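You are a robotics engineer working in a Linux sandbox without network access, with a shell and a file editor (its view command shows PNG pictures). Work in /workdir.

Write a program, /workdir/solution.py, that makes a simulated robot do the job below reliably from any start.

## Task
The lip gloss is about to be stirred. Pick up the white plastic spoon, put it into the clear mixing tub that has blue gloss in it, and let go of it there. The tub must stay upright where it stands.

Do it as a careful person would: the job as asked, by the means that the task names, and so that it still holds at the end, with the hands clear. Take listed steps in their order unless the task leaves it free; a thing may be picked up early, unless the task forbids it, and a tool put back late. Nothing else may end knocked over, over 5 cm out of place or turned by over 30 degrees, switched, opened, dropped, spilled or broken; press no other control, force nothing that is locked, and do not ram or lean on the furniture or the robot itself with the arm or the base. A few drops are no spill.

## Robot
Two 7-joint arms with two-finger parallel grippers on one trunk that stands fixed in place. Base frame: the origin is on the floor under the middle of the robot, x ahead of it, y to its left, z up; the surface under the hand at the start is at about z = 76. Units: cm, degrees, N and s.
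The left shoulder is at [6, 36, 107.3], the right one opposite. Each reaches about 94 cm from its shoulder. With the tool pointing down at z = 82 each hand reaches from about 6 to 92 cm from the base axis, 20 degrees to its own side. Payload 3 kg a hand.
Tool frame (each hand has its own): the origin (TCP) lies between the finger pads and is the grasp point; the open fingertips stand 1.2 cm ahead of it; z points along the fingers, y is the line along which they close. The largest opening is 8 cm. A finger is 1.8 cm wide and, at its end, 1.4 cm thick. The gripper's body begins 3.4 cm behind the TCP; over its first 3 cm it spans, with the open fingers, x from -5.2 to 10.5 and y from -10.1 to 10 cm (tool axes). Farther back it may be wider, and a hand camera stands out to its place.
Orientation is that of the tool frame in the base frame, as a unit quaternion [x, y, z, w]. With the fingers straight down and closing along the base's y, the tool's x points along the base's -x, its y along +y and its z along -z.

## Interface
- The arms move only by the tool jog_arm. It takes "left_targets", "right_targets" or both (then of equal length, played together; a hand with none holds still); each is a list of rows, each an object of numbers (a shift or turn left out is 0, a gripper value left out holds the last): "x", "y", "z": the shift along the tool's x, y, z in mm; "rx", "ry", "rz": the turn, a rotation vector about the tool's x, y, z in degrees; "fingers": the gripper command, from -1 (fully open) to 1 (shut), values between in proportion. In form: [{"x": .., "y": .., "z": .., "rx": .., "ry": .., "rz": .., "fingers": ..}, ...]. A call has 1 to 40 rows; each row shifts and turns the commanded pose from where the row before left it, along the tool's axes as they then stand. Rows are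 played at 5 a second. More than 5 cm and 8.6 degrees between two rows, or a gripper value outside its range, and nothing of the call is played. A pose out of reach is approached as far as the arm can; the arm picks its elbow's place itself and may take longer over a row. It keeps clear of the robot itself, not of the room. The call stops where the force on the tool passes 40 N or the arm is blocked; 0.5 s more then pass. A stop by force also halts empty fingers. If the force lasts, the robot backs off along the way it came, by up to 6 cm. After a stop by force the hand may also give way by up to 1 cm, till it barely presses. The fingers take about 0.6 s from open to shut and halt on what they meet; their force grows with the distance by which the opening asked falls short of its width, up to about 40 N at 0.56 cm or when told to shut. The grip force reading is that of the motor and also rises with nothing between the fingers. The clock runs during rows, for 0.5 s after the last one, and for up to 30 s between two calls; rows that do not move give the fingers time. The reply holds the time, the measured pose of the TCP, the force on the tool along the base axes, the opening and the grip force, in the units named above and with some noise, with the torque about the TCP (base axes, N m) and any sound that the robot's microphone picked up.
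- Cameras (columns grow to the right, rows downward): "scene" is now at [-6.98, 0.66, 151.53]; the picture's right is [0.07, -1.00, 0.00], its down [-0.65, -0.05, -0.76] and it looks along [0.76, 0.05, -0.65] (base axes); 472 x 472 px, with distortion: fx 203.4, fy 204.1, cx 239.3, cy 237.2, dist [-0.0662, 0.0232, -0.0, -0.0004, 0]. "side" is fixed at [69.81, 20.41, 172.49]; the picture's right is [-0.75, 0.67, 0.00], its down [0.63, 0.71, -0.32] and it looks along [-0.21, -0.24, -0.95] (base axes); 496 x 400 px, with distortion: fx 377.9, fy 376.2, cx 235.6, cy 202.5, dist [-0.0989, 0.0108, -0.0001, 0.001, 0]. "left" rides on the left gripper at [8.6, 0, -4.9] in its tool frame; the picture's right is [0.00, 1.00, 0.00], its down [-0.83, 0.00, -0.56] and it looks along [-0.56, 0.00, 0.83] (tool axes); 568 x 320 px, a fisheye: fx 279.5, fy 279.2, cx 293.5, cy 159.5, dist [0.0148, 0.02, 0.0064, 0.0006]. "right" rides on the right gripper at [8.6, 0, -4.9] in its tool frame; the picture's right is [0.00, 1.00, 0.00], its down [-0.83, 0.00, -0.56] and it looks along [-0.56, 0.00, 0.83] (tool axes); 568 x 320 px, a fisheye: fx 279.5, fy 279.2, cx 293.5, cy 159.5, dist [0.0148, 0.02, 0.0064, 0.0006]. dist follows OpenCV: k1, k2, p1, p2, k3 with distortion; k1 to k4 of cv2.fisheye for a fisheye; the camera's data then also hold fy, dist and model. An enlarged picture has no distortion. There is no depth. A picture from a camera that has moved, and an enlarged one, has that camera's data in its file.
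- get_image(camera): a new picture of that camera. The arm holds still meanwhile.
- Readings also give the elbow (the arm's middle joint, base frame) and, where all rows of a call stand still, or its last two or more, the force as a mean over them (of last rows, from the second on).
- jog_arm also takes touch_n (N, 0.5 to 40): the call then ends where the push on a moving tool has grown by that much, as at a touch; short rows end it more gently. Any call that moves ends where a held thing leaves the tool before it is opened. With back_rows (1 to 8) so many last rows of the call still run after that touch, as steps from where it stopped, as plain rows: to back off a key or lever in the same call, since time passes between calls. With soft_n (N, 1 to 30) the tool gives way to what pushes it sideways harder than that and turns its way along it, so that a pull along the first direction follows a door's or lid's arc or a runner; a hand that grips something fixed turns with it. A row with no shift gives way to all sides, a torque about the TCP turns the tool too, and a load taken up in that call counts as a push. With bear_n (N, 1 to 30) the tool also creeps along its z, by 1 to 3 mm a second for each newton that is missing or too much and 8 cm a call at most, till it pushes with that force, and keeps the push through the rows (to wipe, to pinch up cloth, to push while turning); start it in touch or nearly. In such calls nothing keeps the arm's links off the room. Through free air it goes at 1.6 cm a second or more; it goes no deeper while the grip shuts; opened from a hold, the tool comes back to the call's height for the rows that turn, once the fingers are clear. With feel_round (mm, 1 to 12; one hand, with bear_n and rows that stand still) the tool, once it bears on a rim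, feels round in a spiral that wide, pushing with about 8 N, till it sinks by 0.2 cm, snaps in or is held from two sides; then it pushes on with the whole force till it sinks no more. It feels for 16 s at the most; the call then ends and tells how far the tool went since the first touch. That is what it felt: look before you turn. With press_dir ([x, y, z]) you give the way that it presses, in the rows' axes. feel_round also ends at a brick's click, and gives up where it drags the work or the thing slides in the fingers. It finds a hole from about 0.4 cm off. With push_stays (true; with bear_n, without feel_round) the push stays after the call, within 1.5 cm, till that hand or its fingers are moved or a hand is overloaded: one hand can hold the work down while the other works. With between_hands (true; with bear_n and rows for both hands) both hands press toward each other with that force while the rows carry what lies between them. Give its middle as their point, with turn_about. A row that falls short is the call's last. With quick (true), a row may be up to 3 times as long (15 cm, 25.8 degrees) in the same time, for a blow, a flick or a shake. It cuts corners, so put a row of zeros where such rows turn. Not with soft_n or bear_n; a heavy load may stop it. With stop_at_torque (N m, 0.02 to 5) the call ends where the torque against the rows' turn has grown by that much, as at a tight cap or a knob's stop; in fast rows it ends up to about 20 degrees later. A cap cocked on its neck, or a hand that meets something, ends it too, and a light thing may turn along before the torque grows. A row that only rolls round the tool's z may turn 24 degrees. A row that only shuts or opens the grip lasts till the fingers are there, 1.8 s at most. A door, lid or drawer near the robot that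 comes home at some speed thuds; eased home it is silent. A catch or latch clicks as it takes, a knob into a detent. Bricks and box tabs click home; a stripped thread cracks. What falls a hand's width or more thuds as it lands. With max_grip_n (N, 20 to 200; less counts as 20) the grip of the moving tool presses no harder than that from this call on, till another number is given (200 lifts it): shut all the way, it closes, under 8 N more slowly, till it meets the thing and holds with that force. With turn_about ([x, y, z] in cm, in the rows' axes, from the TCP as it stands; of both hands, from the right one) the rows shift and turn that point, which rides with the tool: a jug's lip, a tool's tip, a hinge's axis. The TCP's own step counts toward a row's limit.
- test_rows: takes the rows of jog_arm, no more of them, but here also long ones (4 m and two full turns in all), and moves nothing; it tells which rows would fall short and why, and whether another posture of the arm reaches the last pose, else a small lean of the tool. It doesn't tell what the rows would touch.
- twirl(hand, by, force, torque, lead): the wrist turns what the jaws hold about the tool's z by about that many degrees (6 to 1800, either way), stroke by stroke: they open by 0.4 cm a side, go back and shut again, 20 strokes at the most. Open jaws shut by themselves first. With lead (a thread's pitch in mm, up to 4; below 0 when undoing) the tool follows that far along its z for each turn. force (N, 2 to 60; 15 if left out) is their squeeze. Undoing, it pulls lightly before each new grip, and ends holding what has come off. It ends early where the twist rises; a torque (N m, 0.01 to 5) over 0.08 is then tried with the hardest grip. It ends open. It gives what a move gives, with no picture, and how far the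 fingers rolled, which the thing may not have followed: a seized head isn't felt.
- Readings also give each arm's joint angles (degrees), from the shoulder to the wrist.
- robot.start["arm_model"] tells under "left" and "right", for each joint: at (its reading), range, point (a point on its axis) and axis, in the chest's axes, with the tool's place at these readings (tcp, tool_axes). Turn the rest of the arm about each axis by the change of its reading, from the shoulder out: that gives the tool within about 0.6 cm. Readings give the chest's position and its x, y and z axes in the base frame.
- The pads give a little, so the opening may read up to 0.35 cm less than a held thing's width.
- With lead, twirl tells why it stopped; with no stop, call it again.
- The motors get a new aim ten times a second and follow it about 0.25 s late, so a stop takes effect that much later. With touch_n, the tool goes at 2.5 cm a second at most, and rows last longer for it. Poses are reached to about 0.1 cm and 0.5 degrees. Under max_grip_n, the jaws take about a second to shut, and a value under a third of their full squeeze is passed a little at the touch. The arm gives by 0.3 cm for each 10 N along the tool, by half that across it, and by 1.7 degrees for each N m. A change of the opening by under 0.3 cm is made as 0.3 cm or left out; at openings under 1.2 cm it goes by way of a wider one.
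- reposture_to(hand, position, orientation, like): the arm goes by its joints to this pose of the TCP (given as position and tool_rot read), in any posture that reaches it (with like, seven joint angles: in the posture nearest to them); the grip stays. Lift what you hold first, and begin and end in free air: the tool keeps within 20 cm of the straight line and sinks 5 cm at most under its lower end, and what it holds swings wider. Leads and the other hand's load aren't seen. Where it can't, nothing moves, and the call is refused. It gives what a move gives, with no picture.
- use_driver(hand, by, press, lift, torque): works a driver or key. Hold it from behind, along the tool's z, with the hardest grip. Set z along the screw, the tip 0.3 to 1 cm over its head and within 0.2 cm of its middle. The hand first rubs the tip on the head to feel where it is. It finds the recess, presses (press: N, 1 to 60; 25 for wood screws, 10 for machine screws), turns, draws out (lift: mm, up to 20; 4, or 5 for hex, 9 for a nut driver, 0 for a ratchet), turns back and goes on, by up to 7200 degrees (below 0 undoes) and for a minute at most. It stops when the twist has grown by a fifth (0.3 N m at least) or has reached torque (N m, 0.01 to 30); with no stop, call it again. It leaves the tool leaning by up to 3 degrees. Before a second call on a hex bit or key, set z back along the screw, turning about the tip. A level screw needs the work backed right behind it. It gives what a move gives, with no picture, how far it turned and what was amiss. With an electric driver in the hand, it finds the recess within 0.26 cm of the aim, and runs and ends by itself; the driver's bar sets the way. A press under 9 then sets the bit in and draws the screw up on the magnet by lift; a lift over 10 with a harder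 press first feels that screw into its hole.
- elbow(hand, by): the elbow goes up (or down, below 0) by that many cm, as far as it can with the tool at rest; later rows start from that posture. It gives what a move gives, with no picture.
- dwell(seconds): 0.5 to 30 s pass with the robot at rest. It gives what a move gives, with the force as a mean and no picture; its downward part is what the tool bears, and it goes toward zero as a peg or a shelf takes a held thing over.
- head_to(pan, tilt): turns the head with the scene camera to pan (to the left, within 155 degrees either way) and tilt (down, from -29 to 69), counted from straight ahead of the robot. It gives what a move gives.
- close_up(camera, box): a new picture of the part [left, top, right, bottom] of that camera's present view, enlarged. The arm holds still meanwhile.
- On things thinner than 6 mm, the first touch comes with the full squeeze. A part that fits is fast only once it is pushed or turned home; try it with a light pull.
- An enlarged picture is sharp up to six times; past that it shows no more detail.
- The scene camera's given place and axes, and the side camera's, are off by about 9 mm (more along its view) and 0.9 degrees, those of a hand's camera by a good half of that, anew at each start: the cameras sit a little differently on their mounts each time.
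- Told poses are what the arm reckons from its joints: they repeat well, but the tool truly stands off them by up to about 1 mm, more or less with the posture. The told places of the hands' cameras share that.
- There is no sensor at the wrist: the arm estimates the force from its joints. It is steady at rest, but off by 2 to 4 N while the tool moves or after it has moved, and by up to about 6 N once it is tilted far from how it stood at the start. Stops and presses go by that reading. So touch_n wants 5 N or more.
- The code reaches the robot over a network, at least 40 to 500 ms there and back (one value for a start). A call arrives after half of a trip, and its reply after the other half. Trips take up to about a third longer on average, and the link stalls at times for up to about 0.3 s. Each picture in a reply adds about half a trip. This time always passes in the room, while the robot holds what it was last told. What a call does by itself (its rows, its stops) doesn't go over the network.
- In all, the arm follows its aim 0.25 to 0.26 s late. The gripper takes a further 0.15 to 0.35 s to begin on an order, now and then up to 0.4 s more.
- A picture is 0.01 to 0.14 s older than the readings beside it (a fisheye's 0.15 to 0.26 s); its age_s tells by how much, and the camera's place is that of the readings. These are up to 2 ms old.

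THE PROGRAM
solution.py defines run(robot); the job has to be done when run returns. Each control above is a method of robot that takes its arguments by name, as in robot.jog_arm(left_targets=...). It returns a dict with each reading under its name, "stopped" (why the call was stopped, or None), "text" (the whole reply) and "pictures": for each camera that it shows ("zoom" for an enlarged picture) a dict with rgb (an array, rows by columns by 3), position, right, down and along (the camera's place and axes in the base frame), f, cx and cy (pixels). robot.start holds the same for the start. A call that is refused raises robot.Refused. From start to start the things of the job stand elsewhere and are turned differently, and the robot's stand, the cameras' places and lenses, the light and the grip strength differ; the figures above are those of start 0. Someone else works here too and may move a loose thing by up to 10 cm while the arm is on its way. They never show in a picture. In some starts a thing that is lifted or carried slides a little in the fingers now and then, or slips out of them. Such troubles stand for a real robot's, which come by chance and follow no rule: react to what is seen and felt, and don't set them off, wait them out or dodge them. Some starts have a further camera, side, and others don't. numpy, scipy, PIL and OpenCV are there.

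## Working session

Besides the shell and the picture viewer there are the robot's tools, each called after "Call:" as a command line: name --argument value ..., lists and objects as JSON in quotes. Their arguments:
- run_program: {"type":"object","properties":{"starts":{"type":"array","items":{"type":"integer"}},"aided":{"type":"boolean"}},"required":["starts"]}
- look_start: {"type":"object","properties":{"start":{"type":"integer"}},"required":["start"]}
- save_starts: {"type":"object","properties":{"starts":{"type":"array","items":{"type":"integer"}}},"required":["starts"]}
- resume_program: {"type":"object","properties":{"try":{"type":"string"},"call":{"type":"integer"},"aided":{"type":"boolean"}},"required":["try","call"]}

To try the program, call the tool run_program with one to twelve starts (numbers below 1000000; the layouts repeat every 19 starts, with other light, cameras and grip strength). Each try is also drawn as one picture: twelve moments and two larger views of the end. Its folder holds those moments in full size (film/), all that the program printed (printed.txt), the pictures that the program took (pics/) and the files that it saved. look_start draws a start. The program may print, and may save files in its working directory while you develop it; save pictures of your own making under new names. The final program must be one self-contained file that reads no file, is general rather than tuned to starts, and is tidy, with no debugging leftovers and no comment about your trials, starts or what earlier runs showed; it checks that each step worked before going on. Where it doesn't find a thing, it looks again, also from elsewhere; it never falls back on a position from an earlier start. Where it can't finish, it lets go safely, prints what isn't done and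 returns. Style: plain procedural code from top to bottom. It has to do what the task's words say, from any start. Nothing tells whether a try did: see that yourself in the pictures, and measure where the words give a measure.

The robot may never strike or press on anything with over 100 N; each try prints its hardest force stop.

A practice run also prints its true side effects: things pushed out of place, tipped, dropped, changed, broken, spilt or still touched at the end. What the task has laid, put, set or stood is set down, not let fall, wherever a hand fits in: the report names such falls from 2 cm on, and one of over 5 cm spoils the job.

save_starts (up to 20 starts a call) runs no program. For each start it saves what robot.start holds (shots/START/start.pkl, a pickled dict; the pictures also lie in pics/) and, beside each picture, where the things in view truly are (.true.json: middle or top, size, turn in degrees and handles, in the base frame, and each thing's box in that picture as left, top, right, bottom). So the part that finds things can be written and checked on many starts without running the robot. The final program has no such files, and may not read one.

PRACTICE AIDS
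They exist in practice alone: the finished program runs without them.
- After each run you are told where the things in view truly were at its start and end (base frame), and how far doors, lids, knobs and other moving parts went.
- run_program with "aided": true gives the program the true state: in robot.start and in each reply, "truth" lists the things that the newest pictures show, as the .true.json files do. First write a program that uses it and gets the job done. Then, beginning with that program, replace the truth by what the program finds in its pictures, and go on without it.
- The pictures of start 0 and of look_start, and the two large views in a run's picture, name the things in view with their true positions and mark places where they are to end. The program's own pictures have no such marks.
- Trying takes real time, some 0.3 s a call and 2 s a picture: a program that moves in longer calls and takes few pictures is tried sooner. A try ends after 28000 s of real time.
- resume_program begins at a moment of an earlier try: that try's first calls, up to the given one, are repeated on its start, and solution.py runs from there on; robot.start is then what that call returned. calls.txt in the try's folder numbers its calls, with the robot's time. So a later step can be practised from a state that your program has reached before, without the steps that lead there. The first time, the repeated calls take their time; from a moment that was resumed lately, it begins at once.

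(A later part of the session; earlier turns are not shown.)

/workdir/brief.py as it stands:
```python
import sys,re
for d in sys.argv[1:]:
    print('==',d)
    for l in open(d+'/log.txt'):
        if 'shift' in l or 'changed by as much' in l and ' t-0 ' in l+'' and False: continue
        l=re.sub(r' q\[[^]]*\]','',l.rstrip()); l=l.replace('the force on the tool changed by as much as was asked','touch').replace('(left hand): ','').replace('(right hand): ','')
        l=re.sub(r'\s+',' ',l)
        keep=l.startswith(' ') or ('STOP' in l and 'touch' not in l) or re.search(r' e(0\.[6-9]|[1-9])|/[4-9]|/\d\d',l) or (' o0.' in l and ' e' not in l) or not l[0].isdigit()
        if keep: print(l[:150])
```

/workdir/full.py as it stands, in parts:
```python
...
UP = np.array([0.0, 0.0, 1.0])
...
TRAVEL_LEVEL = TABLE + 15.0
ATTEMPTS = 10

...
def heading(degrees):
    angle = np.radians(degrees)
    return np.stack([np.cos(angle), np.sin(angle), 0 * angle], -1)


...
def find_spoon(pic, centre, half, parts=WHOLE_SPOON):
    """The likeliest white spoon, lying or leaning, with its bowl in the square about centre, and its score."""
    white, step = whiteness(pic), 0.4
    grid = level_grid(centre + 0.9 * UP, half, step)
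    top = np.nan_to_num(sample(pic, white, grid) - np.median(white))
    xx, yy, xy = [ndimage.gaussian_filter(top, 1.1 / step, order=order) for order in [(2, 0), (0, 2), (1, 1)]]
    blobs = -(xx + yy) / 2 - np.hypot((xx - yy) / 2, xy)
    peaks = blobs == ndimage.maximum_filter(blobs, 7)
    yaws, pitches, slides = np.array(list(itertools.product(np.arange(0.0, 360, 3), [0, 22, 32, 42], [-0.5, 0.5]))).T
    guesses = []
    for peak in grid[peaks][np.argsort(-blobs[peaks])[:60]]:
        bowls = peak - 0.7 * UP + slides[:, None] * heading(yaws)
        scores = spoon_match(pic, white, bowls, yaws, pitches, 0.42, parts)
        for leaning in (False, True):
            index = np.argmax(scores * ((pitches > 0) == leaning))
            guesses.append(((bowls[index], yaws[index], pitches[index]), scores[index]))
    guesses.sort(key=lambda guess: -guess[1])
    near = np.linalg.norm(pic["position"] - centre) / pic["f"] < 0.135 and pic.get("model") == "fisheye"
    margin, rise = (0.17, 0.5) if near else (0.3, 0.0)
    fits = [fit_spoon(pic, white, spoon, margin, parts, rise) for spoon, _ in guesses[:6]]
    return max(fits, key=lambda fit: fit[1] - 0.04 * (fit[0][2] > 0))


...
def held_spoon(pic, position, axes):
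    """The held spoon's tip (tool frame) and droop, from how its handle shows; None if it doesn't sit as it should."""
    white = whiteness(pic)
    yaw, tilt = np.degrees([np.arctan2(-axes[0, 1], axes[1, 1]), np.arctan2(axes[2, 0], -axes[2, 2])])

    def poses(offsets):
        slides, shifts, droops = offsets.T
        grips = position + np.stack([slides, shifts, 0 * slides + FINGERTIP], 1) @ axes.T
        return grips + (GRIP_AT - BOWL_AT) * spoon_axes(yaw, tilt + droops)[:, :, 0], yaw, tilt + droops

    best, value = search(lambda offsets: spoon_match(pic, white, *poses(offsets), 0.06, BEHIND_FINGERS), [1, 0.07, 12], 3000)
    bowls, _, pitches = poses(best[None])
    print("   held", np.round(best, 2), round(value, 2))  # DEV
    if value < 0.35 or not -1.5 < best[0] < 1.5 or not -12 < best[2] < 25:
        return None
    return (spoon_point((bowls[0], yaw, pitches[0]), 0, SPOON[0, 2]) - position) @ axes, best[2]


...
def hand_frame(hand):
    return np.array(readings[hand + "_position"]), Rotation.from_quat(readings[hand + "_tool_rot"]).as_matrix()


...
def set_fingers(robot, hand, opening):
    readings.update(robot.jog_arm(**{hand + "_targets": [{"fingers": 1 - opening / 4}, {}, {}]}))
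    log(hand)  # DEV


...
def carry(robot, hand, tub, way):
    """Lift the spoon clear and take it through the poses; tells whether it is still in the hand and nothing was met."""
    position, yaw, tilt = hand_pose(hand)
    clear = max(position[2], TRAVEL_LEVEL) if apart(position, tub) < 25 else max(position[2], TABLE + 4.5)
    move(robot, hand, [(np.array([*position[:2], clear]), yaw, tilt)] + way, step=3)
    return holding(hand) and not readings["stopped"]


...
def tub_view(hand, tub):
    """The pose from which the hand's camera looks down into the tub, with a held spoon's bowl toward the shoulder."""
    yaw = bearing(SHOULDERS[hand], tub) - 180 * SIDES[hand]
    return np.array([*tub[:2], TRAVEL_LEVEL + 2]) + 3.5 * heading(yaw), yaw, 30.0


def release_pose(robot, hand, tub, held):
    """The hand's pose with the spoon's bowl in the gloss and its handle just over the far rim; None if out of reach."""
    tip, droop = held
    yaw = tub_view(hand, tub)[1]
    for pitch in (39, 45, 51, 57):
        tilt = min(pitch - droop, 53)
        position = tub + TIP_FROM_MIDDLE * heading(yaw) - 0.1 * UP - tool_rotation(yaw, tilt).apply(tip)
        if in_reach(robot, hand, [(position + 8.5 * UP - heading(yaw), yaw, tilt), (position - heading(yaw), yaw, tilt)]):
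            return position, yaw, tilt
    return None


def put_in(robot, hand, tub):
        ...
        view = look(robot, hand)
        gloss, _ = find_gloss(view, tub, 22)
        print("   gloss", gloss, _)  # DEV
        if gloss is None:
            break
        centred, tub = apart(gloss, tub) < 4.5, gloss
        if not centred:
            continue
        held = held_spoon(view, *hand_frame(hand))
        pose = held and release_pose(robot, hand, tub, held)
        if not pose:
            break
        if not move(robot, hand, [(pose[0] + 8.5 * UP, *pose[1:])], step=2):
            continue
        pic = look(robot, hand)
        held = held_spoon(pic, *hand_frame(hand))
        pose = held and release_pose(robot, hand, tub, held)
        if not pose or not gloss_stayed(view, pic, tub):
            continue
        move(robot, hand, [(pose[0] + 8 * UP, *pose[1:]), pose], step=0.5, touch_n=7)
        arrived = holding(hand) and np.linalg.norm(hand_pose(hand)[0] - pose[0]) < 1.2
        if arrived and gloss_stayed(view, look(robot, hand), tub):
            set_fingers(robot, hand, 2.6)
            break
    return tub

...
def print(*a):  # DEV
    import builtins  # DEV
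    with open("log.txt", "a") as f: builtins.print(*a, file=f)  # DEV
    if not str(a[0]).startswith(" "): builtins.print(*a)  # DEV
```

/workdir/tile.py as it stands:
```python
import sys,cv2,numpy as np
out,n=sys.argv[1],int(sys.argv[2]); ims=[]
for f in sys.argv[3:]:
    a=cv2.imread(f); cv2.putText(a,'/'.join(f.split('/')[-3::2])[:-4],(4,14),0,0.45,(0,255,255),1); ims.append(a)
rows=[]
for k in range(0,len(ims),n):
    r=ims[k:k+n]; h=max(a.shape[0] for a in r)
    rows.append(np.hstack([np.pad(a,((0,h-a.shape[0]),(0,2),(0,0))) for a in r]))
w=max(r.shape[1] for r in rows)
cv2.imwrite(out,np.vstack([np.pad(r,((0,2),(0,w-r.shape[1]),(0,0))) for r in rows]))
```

Call:
run_program --starts '[15,16,17,18,9,10,11,12,13]' --aided true

```text
start 15: the program ran to its end; ended at 138 s after 74 calls; force stops 0; side effects: none; picture: runs/009_start15/film.png
truly, at the start (base frame, cm): plastic spoon middle [65.1, -28.7, 76.2], turned -90.0 degrees; mixing tub middle [81.0, 10.0, 79.9], turned -76.0 degrees
truly, at the end (base frame, cm): plastic spoon middle [83.7, 9.0, 80.5], turned 161.0 degrees; mixing tub middle [81.0, 10.0, 79.9], turned -76.0 degrees
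truly, parts that move: red pouch zip turns from 0 (shut) to 70 (open) degrees: -0 at the start, -0 to -0 on the way, -0 at the end; purple pouch zip turns from 0 (shut) to 70 (open) degrees: -0 at the start, -0 to -0 on the way, -0 at the end; blue pouch zip turns from 0 (shut) to 70 (open) degrees: -0 at the start, -0 to -0 on the way, -0 at the end; filler lever turns from 0 (shut) to 50 (open) degrees: -0 at the start, -0 to -0 on the way, -0 at the end; kitchen scale tare button slides from 0 (shut) to 2 (open) mm: -0 at the start, -0 to -0 on the way, -0 at the end
Done: the spoon stands in the gloss.

start 16: the program ran to its end; ended at 99 s after 60 calls; force stops 0; side effects: none; picture: runs/009_start16/film.png
truly, at the start (base frame, cm): plastic spoon middle [53.6, -15.8, 76.2], turned 120.0 degrees; mixing tub middle [76.0, 10.0, 79.9], turned -76.0 degrees; kitchen scale tare button middle [67.4, 45.5, 77.9], slid to -0.0 (shut 0.0, open 0.2); blue pouch zip middle [76.7, -0.9, 76.8], turned to -0.0 degrees (shut 0.0, open 70.0); work towel middle [82.8, 5.0, 76.3], its own corners [[63.8, 35.1, 76.3], [63.8, -24.9, 76.3], [101.9, -25.0, 76.3], [101.8, 35.0, 76.3]], 100% lying open; pigment pouch middle [73.9, -4.0, 76.8], turned -42.0 degrees; pigment pouch middle [71.1, -33.1, 76.3], turned -86.0 degrees; red pouch zip middle [75.2, -32.8, 76.3], turned to -0.0 degrees (shut 0.0, open 70.0); pigment pouch middle [70.8, -43.8, 76.3], turned -93.0 degrees; filler lever middle [93.9, -45.1, 97.9], turned to -0.0 degrees (shut 0.0, open 50.0); kitchen scale middle [76.0, 51.0, 76.9], turned -90.0 degrees; purple pouch zip middle [75.0, -44.0, 76.3], turned to -0.0 degrees (shut 0.0, open 70.0)
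truly, at the end (base frame, cm): plastic spoon middle [78.5, 8.9, 80.5], turned 160.0 degrees; mixing tub middle [76.0, 10.0, 79.9], turned -76.0 degrees
truly, parts that move: kitchen scale tare button slides from 0 (shut) to 2 (open) mm: -0 at the start, -0 to -0 on the way, -0 at the end; blue pouch zip turns from 0 (shut) to 70 (open) degrees: -0 at the start, -0 to -0 on the way, -0 at the end; red pouch zip turns from 0 (shut) to 70 (open) degrees: -0 at the start, -0 to -0 on the way, -0 at the end; filler lever turns from 0 (shut) to 50 (open) degrees: -0 at the start, -0 to -0 on the way, -0 at the end; purple pouch zip turns from 0 (shut) to 70 (open) degrees: -0 at the start, -0 to -0 on the way, -0 at the end
Done: the spoon stands in the gloss.

start 17: the program ran to its end; ended at 55 s after 37 calls; force stops 0; side effects: none; picture: runs/009_start17/film.png
truly, at the start (base frame, cm): plastic spoon middle [53.6, 7.6, 76.2], turned -95.0 degrees; mixing tub middle [76.0, 25.0, 79.9], turned -76.0 degrees; pigment pouch middle [71.1, -18.1, 76.3], turned -86.0 degrees; red pouch zip middle [75.3, -17.8, 76.3], turned to -0.0 degrees (shut 0.0, open 70.0); pigment pouch middle [70.8, -28.8, 76.3], turned -93.0 degrees; filler lever middle [93.9, -30.1, 97.9], turned to -0.0 degrees (shut 0.0, open 50.0); purple pouch zip middle [75.0, -29.0, 76.3], turned to -0.0 degrees (shut 0.0, open 70.0); pigment pouch middle [73.9, 11.1, 76.8], turned -42.0 degrees; blue pouch zip middle [76.7, 14.2, 76.8], turned to -0.0 degrees (shut 0.0, open 70.0)
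truly, at the end (base frame, cm): plastic spoon middle [78.4, 24.5, 80.4], turned 171.0 degrees; mixing tub middle [76.0, 25.0, 79.9], turned -77.0 degrees; alcohol spray trigger middle [66.9, -63.5, 94.0], turned to -0.0 degrees (shut 0.0, open 20.0)
truly, parts that move: red pouch zip turns from 0 (shut) to 70 (open) degrees: -0 at the start, -0 to -0 on the way, -0 at the end; filler lever turns from 0 (shut) to 50 (open) degrees: -0 at the start, -0 to -0 on the way, -0 at the end; purple pouch zip turns from 0 (shut) to 70 (open) degrees: -0 at the start, -0 to -0 on the way, -0 at the end; blue pouch zip turns from 0 (shut) to 70 (open) degrees: -0 at the start, -0 to -0 on the way, -0 at the end; alcohol spray trigger turns from 0 (shut) to 20 (open) degrees: -0 at the start, -0 to -0 on the way, -0 at the end; kitchen scale tare button slides from 0 (shut) to 2 (open) mm: -0 at the start, -0 to -0 on the way, -0 at the end
Done: the spoon stands in the gloss.

start 18: the program ran to its end; ended at 132 s after 64 calls; force stops 0; side effects: none; picture: runs/009_start18/film.png
truly, at the start (base frame, cm): plastic spoon middle [51.5, -39.6, 76.2], turned -154.0 degrees; mixing tub middle [81.0, 5.0, 79.9], turned -76.0 degrees; pigment pouch middle [78.9, -9.0, 76.8], turned -42.0 degrees; blue pouch zip middle [81.7, -5.9, 76.8], turned to -0.0 degrees (shut 0.0, open 70.0); work towel middle [87.8, 0.0, 76.3], its own corners [[68.8, 30.1, 76.3], [68.8, -29.9, 76.3], [106.9, -30.0, 76.3], [106.8, 30.0, 76.3]], 100% lying open; pigment pouch middle [76.1, -38.1, 76.3], turned -86.0 degrees; pigment pouch middle [75.8, -48.8, 76.3], turned -93.0 degrees; foil pouch middle [94.5, -10.7, 77.6], turned -12.0 degrees; red pouch zip middle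 [80.2, -37.8, 76.3], turned to -0.0 degrees (shut 0.0, open 70.0); purple pouch zip middle [80.0, -49.0, 76.3], turned to -0.0 degrees (shut 0.0, open 70.0)
truly, at the end (base frame, cm): plastic spoon middle [83.6, 3.9, 80.5], turned 157.0 degrees; mixing tub middle [81.0, 4.9, 79.9], turned -76.0 degrees
truly, parts that move: blue pouch zip turns from 0 (shut) to 70 (open) degrees: -0 at the start, -0 to -0 on the way, -0 at the end; red pouch zip turns from 0 (shut) to 70 (open) degrees: -0 at the start, -0 to -0 on the way, -0 at the end; purple pouch zip turns from 0 (shut) to 70 (open) degrees: -0 at the start, -0 to -0 on the way, -0 at the end; filler lever turns from 0 (shut) to 50 (open) degrees: -0 at the start, -0 to -0 on the way, -0 at the end; kitchen scale tare button slides from 0 (shut) to 2 (open) mm: -0 at the start, -0 to -0 on the way, -0 at the end
Done: the spoon stands in the gloss.

start 9: the program ran to its end; ended at 72 s after 37 calls; force stops 0; side effects: none; picture: runs/009_start9/film.png
truly, at the start (base frame, cm): plastic spoon middle [55.8, -7.9, 76.2], turned -82.0 degrees; mixing tub middle [76.0, 10.0, 79.9], turned -76.0 degrees; pigment pouch middle [71.1, -33.1, 76.3], turned -86.0 degrees; red pouch zip middle [75.2, -32.8, 76.3], turned to -0.0 degrees (shut 0.0, open 70.0); kitchen scale tare button middle [67.4, 45.5, 77.9], slid to -0.0 (shut 0.0, open 0.2); pigment pouch middle [70.8, -43.8, 76.3], turned -93.0 degrees; purple pouch zip middle [75.0, -44.0, 76.3], turned to -0.0 degrees (shut 0.0, open 70.0); work towel middle [82.8, 5.0, 76.3], its own corners [[63.8, 35.1, 76.3], [63.8, -24.9, 76.3], [101.9, -25.0, 76.3], [101.8, 35.0, 76.3]], 100% lying open; blue pouch zip middle [76.7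, -0.9, 76.8], turned to -0.0 degrees (shut 0.0, open 70.0); pigment pouch middle [73.9, -4.0, 76.8], turned -42.0 degrees; kitchen scale middle [76.0, 51.0, 76.9], turned -90.0 degrees; filler lever middle [93.9, -45.1, 97.9], turned to -0.0 degrees (shut 0.0, open 50.0)
truly, at the end (base frame, cm): plastic spoon middle [78.3, 8.9, 80.4], turned 160.0 degrees; mixing tub middle [76.0, 9.9, 79.9], turned -77.0 degrees
truly, parts that move: red pouch zip turns from 0 (shut) to 70 (open) degrees: -0 at the start, -0 to -0 on the way, -0 at the end; kitchen scale tare button slides from 0 (shut) to 2 (open) mm: -0 at the start, -0 to -0 on the way, -0 at the end; purple pouch zip turns from 0 (shut) to 70 (open) degrees: -0 at the start, -0 to -0 on the way, -0 at the end; blue pouch zip turns from 0 (shut) to 70 (open) degrees: -0 at the start, -0 to -0 on the way, -0 at the end; filler lever turns from 0 (shut) to 50 (open) degrees: -0 at the start, -0 to -0 on the way, -0 at the end
Done: the spoon stands in the gloss.

start 10: the program ran to its end; ended at 56 s after 37 calls; force stops 0; side effects: none; picture: runs/009_start10/film.png
truly, at the start (base frame, cm): plastic spoon middle [63.6, -9.1, 76.2], turned -118.0 degrees; mixing tub middle [81.0, 10.0, 79.9], turned -76.0 degrees; kitchen scale tare button middle [72.4, 45.5, 77.9], slid to -0.0 (shut 0.0, open 0.2)
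truly, at the end (base frame, cm): plastic spoon middle [82.7, 9.2, 80.2], turned 161.0 degrees; mixing tub middle [81.0, 9.9, 79.9], turned -77.0 degrees
truly, parts that move: kitchen scale tare button slides from 0 (shut) to 2 (open) mm: -0 at the start, -0 to -0 on the way, -0 at the end; blue pouch zip turns from 0 (shut) to 70 (open) degrees: -0 at the start, -0 to -0 on the way, -0 at the end; red pouch zip turns from 0 (shut) to 70 (open) degrees: -0 at the start, -0 to -0 on the way, -0 at the end; purple pouch zip turns from 0 (shut) to 70 (open) degrees: -0 at the start, -0 to -0 on the way, -0 at the end
Done: the spoon stands in the gloss.

start 11: the program ran to its end; ended at 67 s after 37 calls; force stops 0; side effects: none; picture: runs/009_start11/film.png
truly, at the start (base frame, cm): plastic spoon middle [38.4, -5.9, 76.2], turned -74.0 degrees; mixing tub middle [71.0, 10.0, 79.9], turned -76.0 degrees; pigment pouch middle [66.1, -33.1, 76.3], turned -86.0 degrees; red pouch zip middle [70.2, -32.8, 76.3], turned to -0.0 degrees (shut 0.0, open 70.0); pigment pouch middle [68.9, -4.0, 76.8], turned -42.0 degrees; pigment pouch middle [65.8, -43.8, 76.3], turned -93.0 degrees; blue pouch zip middle [71.7, -0.9, 76.8], turned to -0.0 degrees (shut 0.0, open 70.0); purple pouch zip middle [70.0, -44.0, 76.3], turned to -0.0 degrees (shut 0.0, open 70.0); filler lever middle [88.9, -45.1, 97.9], turned to -0.0 degrees (shut 0.0, open 50.0); kitchen scale tare button middle [62.4, 45.5, 77.9], slid to -0.0 (shut 0.0, open 0.2); foil pouch middle [84.5, -5.7, 77.6], turned -12.0 degrees
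truly, at the end (base frame, cm): plastic spoon middle [73.9, 8.9, 80.6], turned 158.0 degrees; mixing tub middle [71.0, 10.0, 79.9], turned -76.0 degrees; kitchen scale tare button middle [62.4, 45.5, 77.9], slid to -0.0 (shut 0.0, open 0.2); pigment pouch middle [65.8, -43.8, 76.3], turned -93.0 degrees
truly, parts that move: red pouch zip turns from 0 (shut) to 70 (open) degrees: -0 at the start, -0 to -0 on the way, -0 at the end; blue pouch zip turns from 0 (shut) to 70 (open) degrees: -0 at the start, -0 to -0 on the way, -0 at the end; purple pouch zip turns from 0 (shut) to 70 (open) degrees: -0 at the start, -0 to -0 on the way, -0 at the end; filler lever turns from 0 (shut) to 50 (open) degrees: -0 at the start, -0 to -0 on the way, -0 at the end; kitchen scale tare button slides from 0 (shut) to 2 (open) mm: -0 at the start, -0 to -0 on the way, -0 at the end
Done: the spoon stands in the gloss.

start 12: the program ran to its end; ended at 70 s after 38 calls; force stops 0; side effects: none; picture: runs/009_start12/film.png
truly, at the start (base frame, cm): plastic spoon middle [52.2, -6.6, 76.2], turned 11.0 degrees; mixing tub middle [81.0, 15.0, 79.9], turned -76.0 degrees; kitchen scale tare button middle [72.4, 50.5, 77.9], slid to -0.0 (shut 0.0, open 0.2); pigment pouch middle [76.1, -28.1, 76.3], turned -86.0 degrees; blue pouch zip middle [81.7, 4.1, 76.8], turned to -0.0 degrees (shut 0.0, open 70.0); pigment pouch middle [78.9, 1.0, 76.8], turned -42.0 degrees
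truly, at the end (base frame, cm): plastic spoon middle [84.1, 14.2, 80.6], turned 164.0 degrees; mixing tub middle [81.0, 14.9, 79.9], turned -76.0 degrees
truly, parts that move: kitchen scale tare button slides from 0 (shut) to 2 (open) mm: -0 at the start, -0 to -0 on the way, -0 at the end; blue pouch zip turns from 0 (shut) to 70 (open) degrees: -0 at the start, -0 to -0 on the way, -0 at the end; red pouch zip turns from 0 (shut) to 70 (open) degrees: -0 at the start, -0 to -0 on the way, -0 at the end; purple pouch zip turns from 0 (shut) to 70 (open) degrees: -0 at the start, -0 to -0 on the way, -0 at the end
Done: the spoon stands in the gloss.

start 13: the program ran to its end; ended at 67 s after 39 calls; force stops 0; side effects: none; picture: runs/009_start13/film.png
truly, at the start (base frame, cm): plastic spoon middle [39.7, -11.8, 76.2], turned 121.0 degrees; mixing tub middle [71.0, 10.0, 79.9], turned -76.0 degrees; kitchen scale tare button middle [62.4, 45.5, 77.9], slid to -0.0 (shut 0.0, open 0.2); pigment pouch middle [66.1, -33.1, 76.3], turned -86.0 degrees; red pouch zip middle [70.2, -32.8, 76.3], turned to -0.0 degrees (shut 0.0, open 70.0); pigment pouch middle [68.9, -4.0, 76.8], turned -42.0 degrees; blue pouch zip middle [71.7, -0.9, 76.8], turned to -0.0 degrees (shut 0.0, open 70.0); work towel middle [77.8, 5.0, 76.3], its own corners [[58.8, 35.1, 76.3], [58.8, -24.9, 76.3], [96.9, -25.0, 76.3], [96.8, 35.0, 76.3]], 100% lying open; pigment pouch middle [65.8, -43.8, 76.3], turned -93.0 degrees; purple pouch zip middle [70.0, -44.0, 76.3], turned to -0.0 degrees (shut 0.0, open 70.0); kitchen scale middle [71.0, 51.0, 76.9], turned -90.0 degrees; filler lever middle [88.9, -45.1, 97.9], turned to -0.0 degrees (shut 0.0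, open 50.0)
truly, at the end (base frame, cm): plastic spoon middle [73.7, 9.3, 80.4], turned 159.0 degrees; mixing tub middle [71.0, 10.0, 79.9], turned -76.0 degrees; kitchen scale tare button middle [62.4, 45.5, 77.9], slid to -0.0 (shut 0.0, open 0.2); pigment pouch middle [65.8, -43.8, 76.3], turned -93.0 degrees
truly, parts that move: kitchen scale tare button slides from 0 (shut) to 2 (open) mm: -0 at the start, -0 to -0 on the way, -0 at the end; red pouch zip turns from 0 (shut) to 70 (open) degrees: -0 at the start, -0 to -0 on the way, -0 at the end; blue pouch zip turns from 0 (shut) to 70 (open) degrees: -0 at the start, -0 to -0 on the way, -0 at the end; purple pouch zip turns from 0 (shut) to 70 (open) degrees: -0 at the start, -0 to -0 on the way, -0 at the end; filler lever turns from 0 (shut) to 50 (open) degrees: -0 at the start, -0 to -0 on the way, -0 at the end
Done: the spoon stands in the gloss.
```

```bash
cd /workdir; python3 brief.py runs/009_start15 runs/009_start16 runs/009_start18
```

```text
== runs/009_start15
 survey mid [ 65.08 -28.36 76.2 ] yaw 270.2 pitch 0 0.91 tub [80.80827171 9.9815664 77.4 ]
 hover mid [ 65.12 -28.45 76.14] yaw 270.5 pitch 0 0.8
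 hover mid [ 65.08 -28.49 76.14] yaw 270.3 pitch 0 0.88
44.9 r [ 65.1 -26.6 77.4] y-90 t-0 o0.75 |[65.1, -28.7, 76.3] -90 4 |[81.0, 10.0, 79.9] -76 0
 spot [ 51. -16. 76.]
56.2 r [ 51. -16. 77.3] y0 t-0 o0.71 e0.8/0 STOP row 16 touch |[52.8, -16.0, 76.2] 0 4 |[81.0, 10.0, 79.9] -76 0
 survey mid [ 52.83 -15.76 76.2 ] yaw 0.5 pitch 0 0.95 tub [80.83751964 9.98537797 77.4 ]
 hover mid [ 52.75 -16.06 76.25] yaw 0.1 pitch 0 0.92
 hover mid [ 52.74 -16.04 76.13] yaw 0.1 pitch 0 0.96
97.0 l [ 50.8 -16.1 77.4] y0 t0 o0.75 |[52.7, -16.1, 76.3] 1 4 |[81.0, 10.0, 79.9] -76 0
 gloss [80.70692103 10.08416532 77.4 ] 0.16788269770956604
 held [ 0.03 -0.08 -6.1 ] 0.91
 held [ 0.03 -0.11 -3.38] 0.76
 stayed 2 10
 stayed 16 24
 in tub [80.80350395 9.96902539 77.4 ] mid [83.84 8.8 80.15] yaw 161.2 pitch 36 0.9
Done: the spoon stands in the gloss.
== runs/009_start16
 survey mid [ 53.88 -15.83 76.2 ] yaw 120.3 pitch 0 0.91 tub [77.01688426 10.46754188 77.4 ]
 hover mid [ 53.69 -16.04 76.09] yaw 119.6 pitch 0 0.79
 hover mid [ 53.68 -15.92 75.97] yaw 119.3 pitch 0 0.84
30.3 l [ 54.6 -17.6 77.2] y-241 t0 o3.23 e0.7/0 STOP row 17 touch |[53.6, -15.8, 76.2] 120 4 |[76.0, 10.0, 79.9] -76 0
32.9 l [ 54.6 -17.6 77.3] y-241 t0 o0.76 |[53.6, -15.8, 76.3] 119 4 |[76.0, 10.0, 79.9] -76 0
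34.7 l [54.7 -5.6 84. ] y-227 t-0 o0.0 e27.2/41 STOP row 7 the held thing left the tool |[54.7, -10.2, 76.2] 127 9 |[76.0, 10.0, 79.9] -76 0
 survey mid [ 54.92 -10.08 76.2 ] yaw 127.4 pitch 0 0.89 tub [77.0189267 10.48309828 77.4 ]
 hover mid [ 54.76 -10.49 76.02] yaw 126.0 pitch 0 0.79
 hover mid [ 54.71 -10.29 75.98] yaw 126.2 pitch 0 0.85
67.6 l [ 55.8 -11.8 77.2] y-234 t-0 o3.19 e0.6/0 STOP row 16 touch |[54.7, -10.2, 76.2] 127 9 |[76.0, 10.0, 79.9] -76 0
70.2 l [ 55.8 -11.8 77.3] y-234 t-0 o0.72 |[54.7, -10.2, 76.2] 126 6 |[76.0, 10.0, 79.9] -76 0
 gloss [76.01327516 9.93537537 77.4 ] 0.12654093463830932
 held [-0.03 0.01 6.71] 0.76
 held [ 0.55 -0.05 12.22] 0.74
 stayed 31 223
 stayed 29 144
 in tub [75.83090931 9.88004913 77.4 ] mid [78.85 8.76 80.45] yaw 159.8 pitch 36 0.87
Done: the spoon stands in the gloss.
== runs/009_start18
 survey mid [ 51.47 -39.49 76.2 ] yaw 204.4 pitch 0 0.91 tub [82.9089307 5.10835956 77.4 ]
 hover mid [ 51.55 -39.43 76.1 ] yaw 205.8 pitch 0 0.69
 hover mid [ 51.51 -39.55 76.02] yaw 206.0 pitch 0 0.76
36.5 r [ 53.2 -38.8 77.2] y206 t-0 o3.21 e0.6/0 STOP row 16 touch |[51.5, -39.6, 76.2] -154 4 |[81.0, 5.0, 79.9] -76 0
39.8 r [ 53.2 -38.8 77.3] y206 t-0 o0.74 |[51.5, -39.6, 76.3] -154 4 |[81.0, 5.0, 79.9] -76 0
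 spot [ 51. -16. 76.]
54.9 r [ 51.1 -16. 77.3] y-0 t-0 o0.74 e0.8/0 STOP row 16 touch |[53.0, -15.9, 76.2] 0 5 |[81.0, 5.0, 79.9] -76 0
 survey mid [ 53.53 -15.59 76.2 ] yaw -0.7 pitch 0 0.93 tub [82.90683284 5.10636944 77.4 ]
 hover mid [ 52.66 -15.75 76.16] yaw 0.5 pitch 0 0.89
 hover mid [ 52.85 -15.8 76.03] yaw 0.1 pitch 0 0.93
88.8 l [ 51. -15.9 77.2] y0 t0 o3.23 e0.6/0 STOP row 17 touch |[52.9, -15.9, 76.2] 1 9 |[81.0, 5.0, 79.9] -76 0
92.3 l [ 51. -15.8 77.3] y0 t-0 o0.72 |[52.9, -15.9, 76.2] 0 9 |[81.0, 5.0, 79.9] -76 0
 gloss [80.85399637 4.91915866 77.4 ] 0.19323560960968006
 held [ 0.37 -0.01 4.78] 0.96
 held [-0.09 0.09 -2.77] 0.72
 stayed 24 222
 stayed 16 44
 in tub [80.8656673 4.7828004 77.4 ] mid [83.88 3.47 79.26] yaw 156.9 pitch 31 0.85
Done: the spoon stands in the gloss.
```

View /workdir/runs/009_start15/film.png

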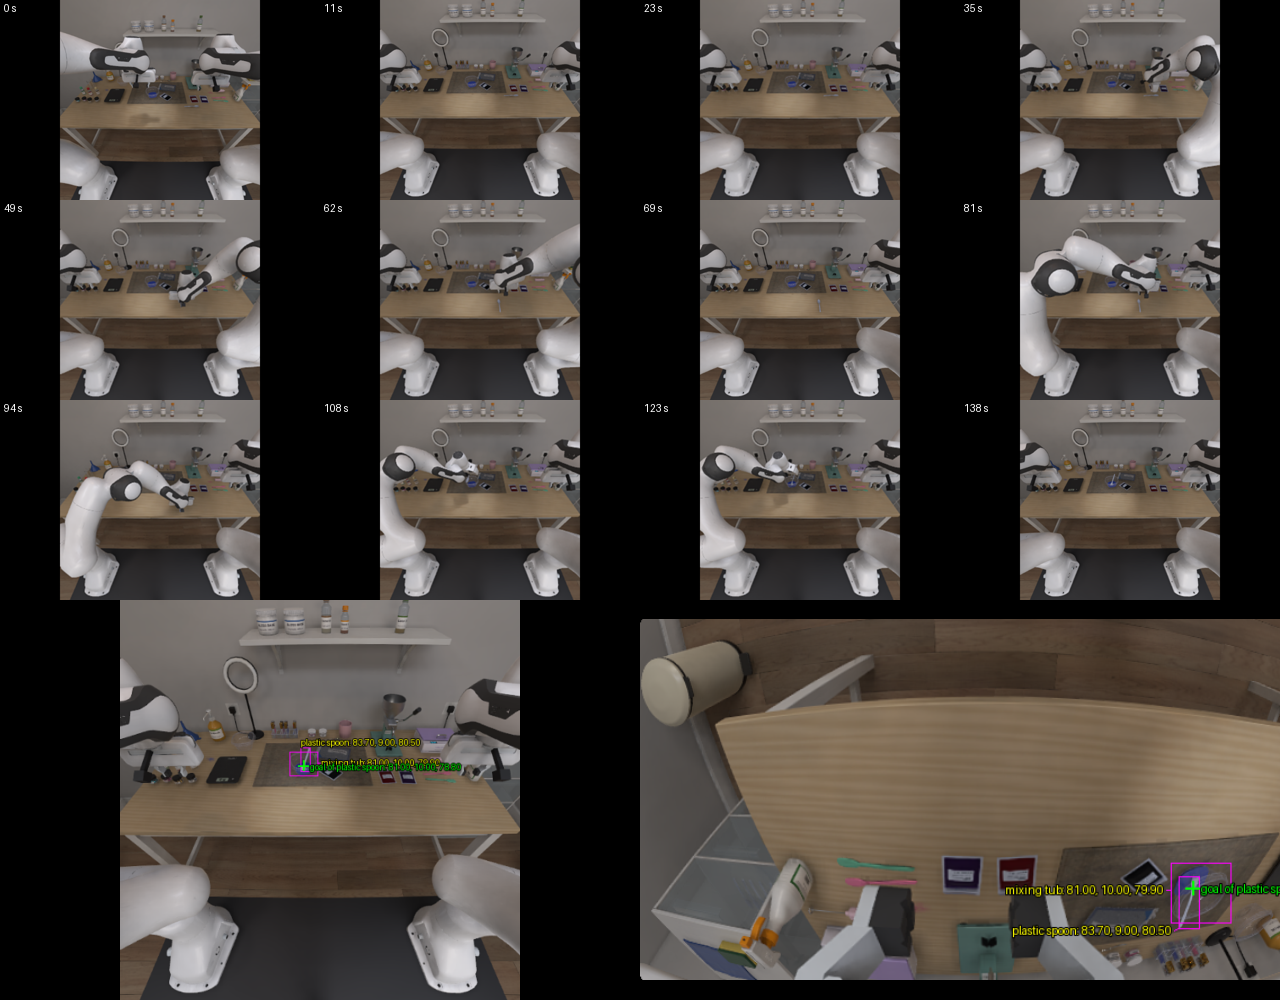

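```bash
cd /workdir; cp full.py full_v1.py; ls runs/009_start15/pics | head -60 | tr '\n' ' '; python3 - <<'E'
import glob
fs=sorted(glob.glob('runs/009_start15/pics/*left.png'))
print(fs)
E
python3 tile.py v/a1.png 2 $(ls runs/009_start15/pics/*left.png | tail -4)
```

```text
000_left.json 000_left.png 000_right.json 000_right.png 000_scene.json 000_scene.png 000_side.json 000_side.png 007_scene.json 007_scene.png 008_zoom.json 008_zoom.png 009_zoom.json 009_zoom.png 010_zoom.json 010_zoom.png 028_right.json 028_right.png 031_right.json 031_right.png 052_scene.json 052_scene.png 053_zoom.json 053_zoom.png 054_zoom.json 054_zoom.png 055_zoom.json 055_zoom.png 059_left.json 059_left.png 063_left.json 063_left.png 074_left.json 074_left.png 078_left.json 078_left.png 082_left.json 082_left.png 087_left.json 087_left.png ['runs/009_start15/pics/000_left.png', 'runs/009_start15/pics/059_left.png', 'runs/009_start15/pics/063_left.png', 'runs/009_start15/pics/074_left.png', 'runs/009_start15/pics/078_left.png', 'runs/009_start15/pics/082_left.png', 'runs/009_start15/pics/087_left.png']
```

View /workdir/v/a1.png

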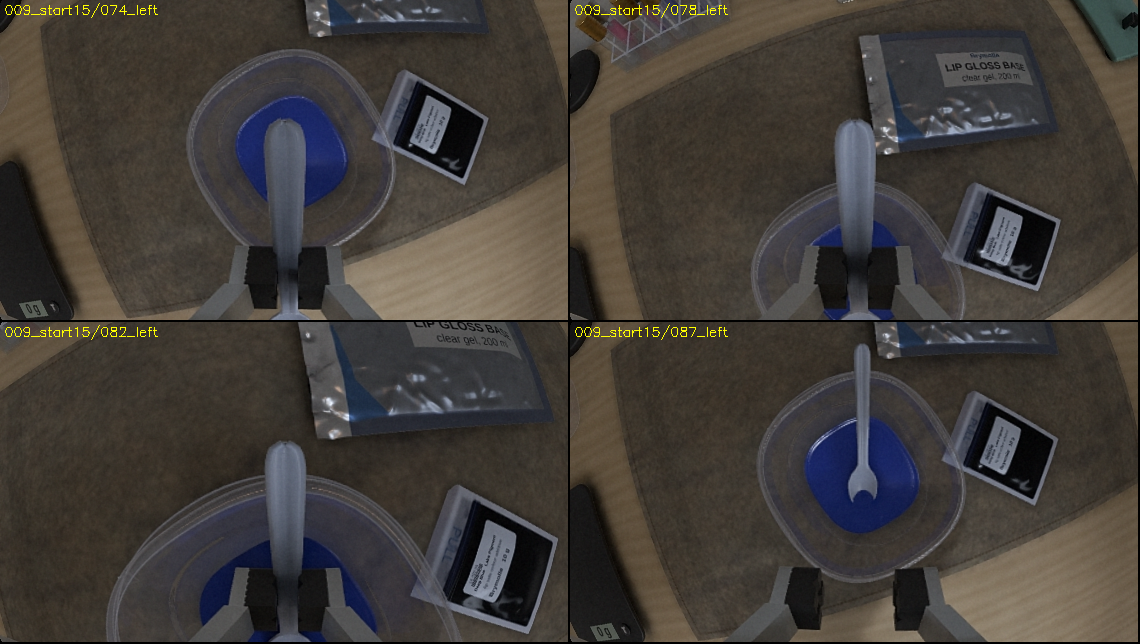

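```bash
cd /workdir; python3 - <<'E'
s=open('full.py').read()
def rep(a,b):
    global s
    assert s.count(a)==1,(a,s.count(a)); s=s.replace(a,b)
rep("ATTEMPTS = 10","ATTEMPTS = 16")
rep('''    near = np.linalg.norm(pic["position"] - centre) / pic["f"] < 0.135 and pic.get("model") == "fisheye"
    margin, rise = (0.17, 0.5) if near else (0.3, 0.0)
''','''    margin, rise = (0.17, 0.5) if np.linalg.norm(pic["position"] - centre) < 38 else (0.3, 0.0)
''')
rep("not -12 < best[2] < 25","not -14 < best[2] < 32")
rep('''def release_pose(robot, hand, tub, held):
    """The hand's pose with the spoon's bowl in the gloss and its handle just over the far rim; None if out of reach."""
    tip, droop = held
''','''def release_pose(robot, hand, tub, pic):
    """The hand's pose with the held spoon's bowl in the gloss and its handle just over the far rim, or None."""
    held = held_spoon(pic, *hand_frame(hand))
    if held is None:
        return None
    tip, droop = held
''')
rep('''        held = held_spoon(view, *hand_frame(hand))
        pose = held and release_pose(robot, hand, tub, held)
        if not pose:
''','''        pose = release_pose(robot, hand, tub, view)
        if pose is None:
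''')
rep('''        held = held_spoon(pic, *hand_frame(hand))
        pose = held and release_pose(robot, hand, tub, held)
        if not pose or not''','''        pose = release_pose(robot, hand, tub, pic)
        if pose is None or not''')
open('full.py','w').write(s)
E
cat > exp_drop.py <<'E'


_put_in = put_in
_done = []


def put_in(robot, hand, tub):
    if _done:
        return _put_in(robot, hand, tub)
    _done.append(1)
    rng = np.random.default_rng()
    position, yaw, _ = tub_view(hand, tub)
    a, b = (position + 20 * heading(yaw) - 2 * UP, yaw, 0.0), tub_view(hand, tub)
    share = rng.uniform(0.3, 1.0)
    goal = (a[0] + share * (b[0] - a[0]), yaw, 30 * share)
    print("   DROP share", round(share, 2))
    if carry(robot, hand, tub, [a, goal]):
        set_fingers(robot, hand, 2.0)
        robot.dwell(seconds=1)
        set_fingers(robot, hand, 0)
    return tub
E
cat full.py exp_drop.py > solution.py; python3 -c "import solution"
```

```text
(no output)
```

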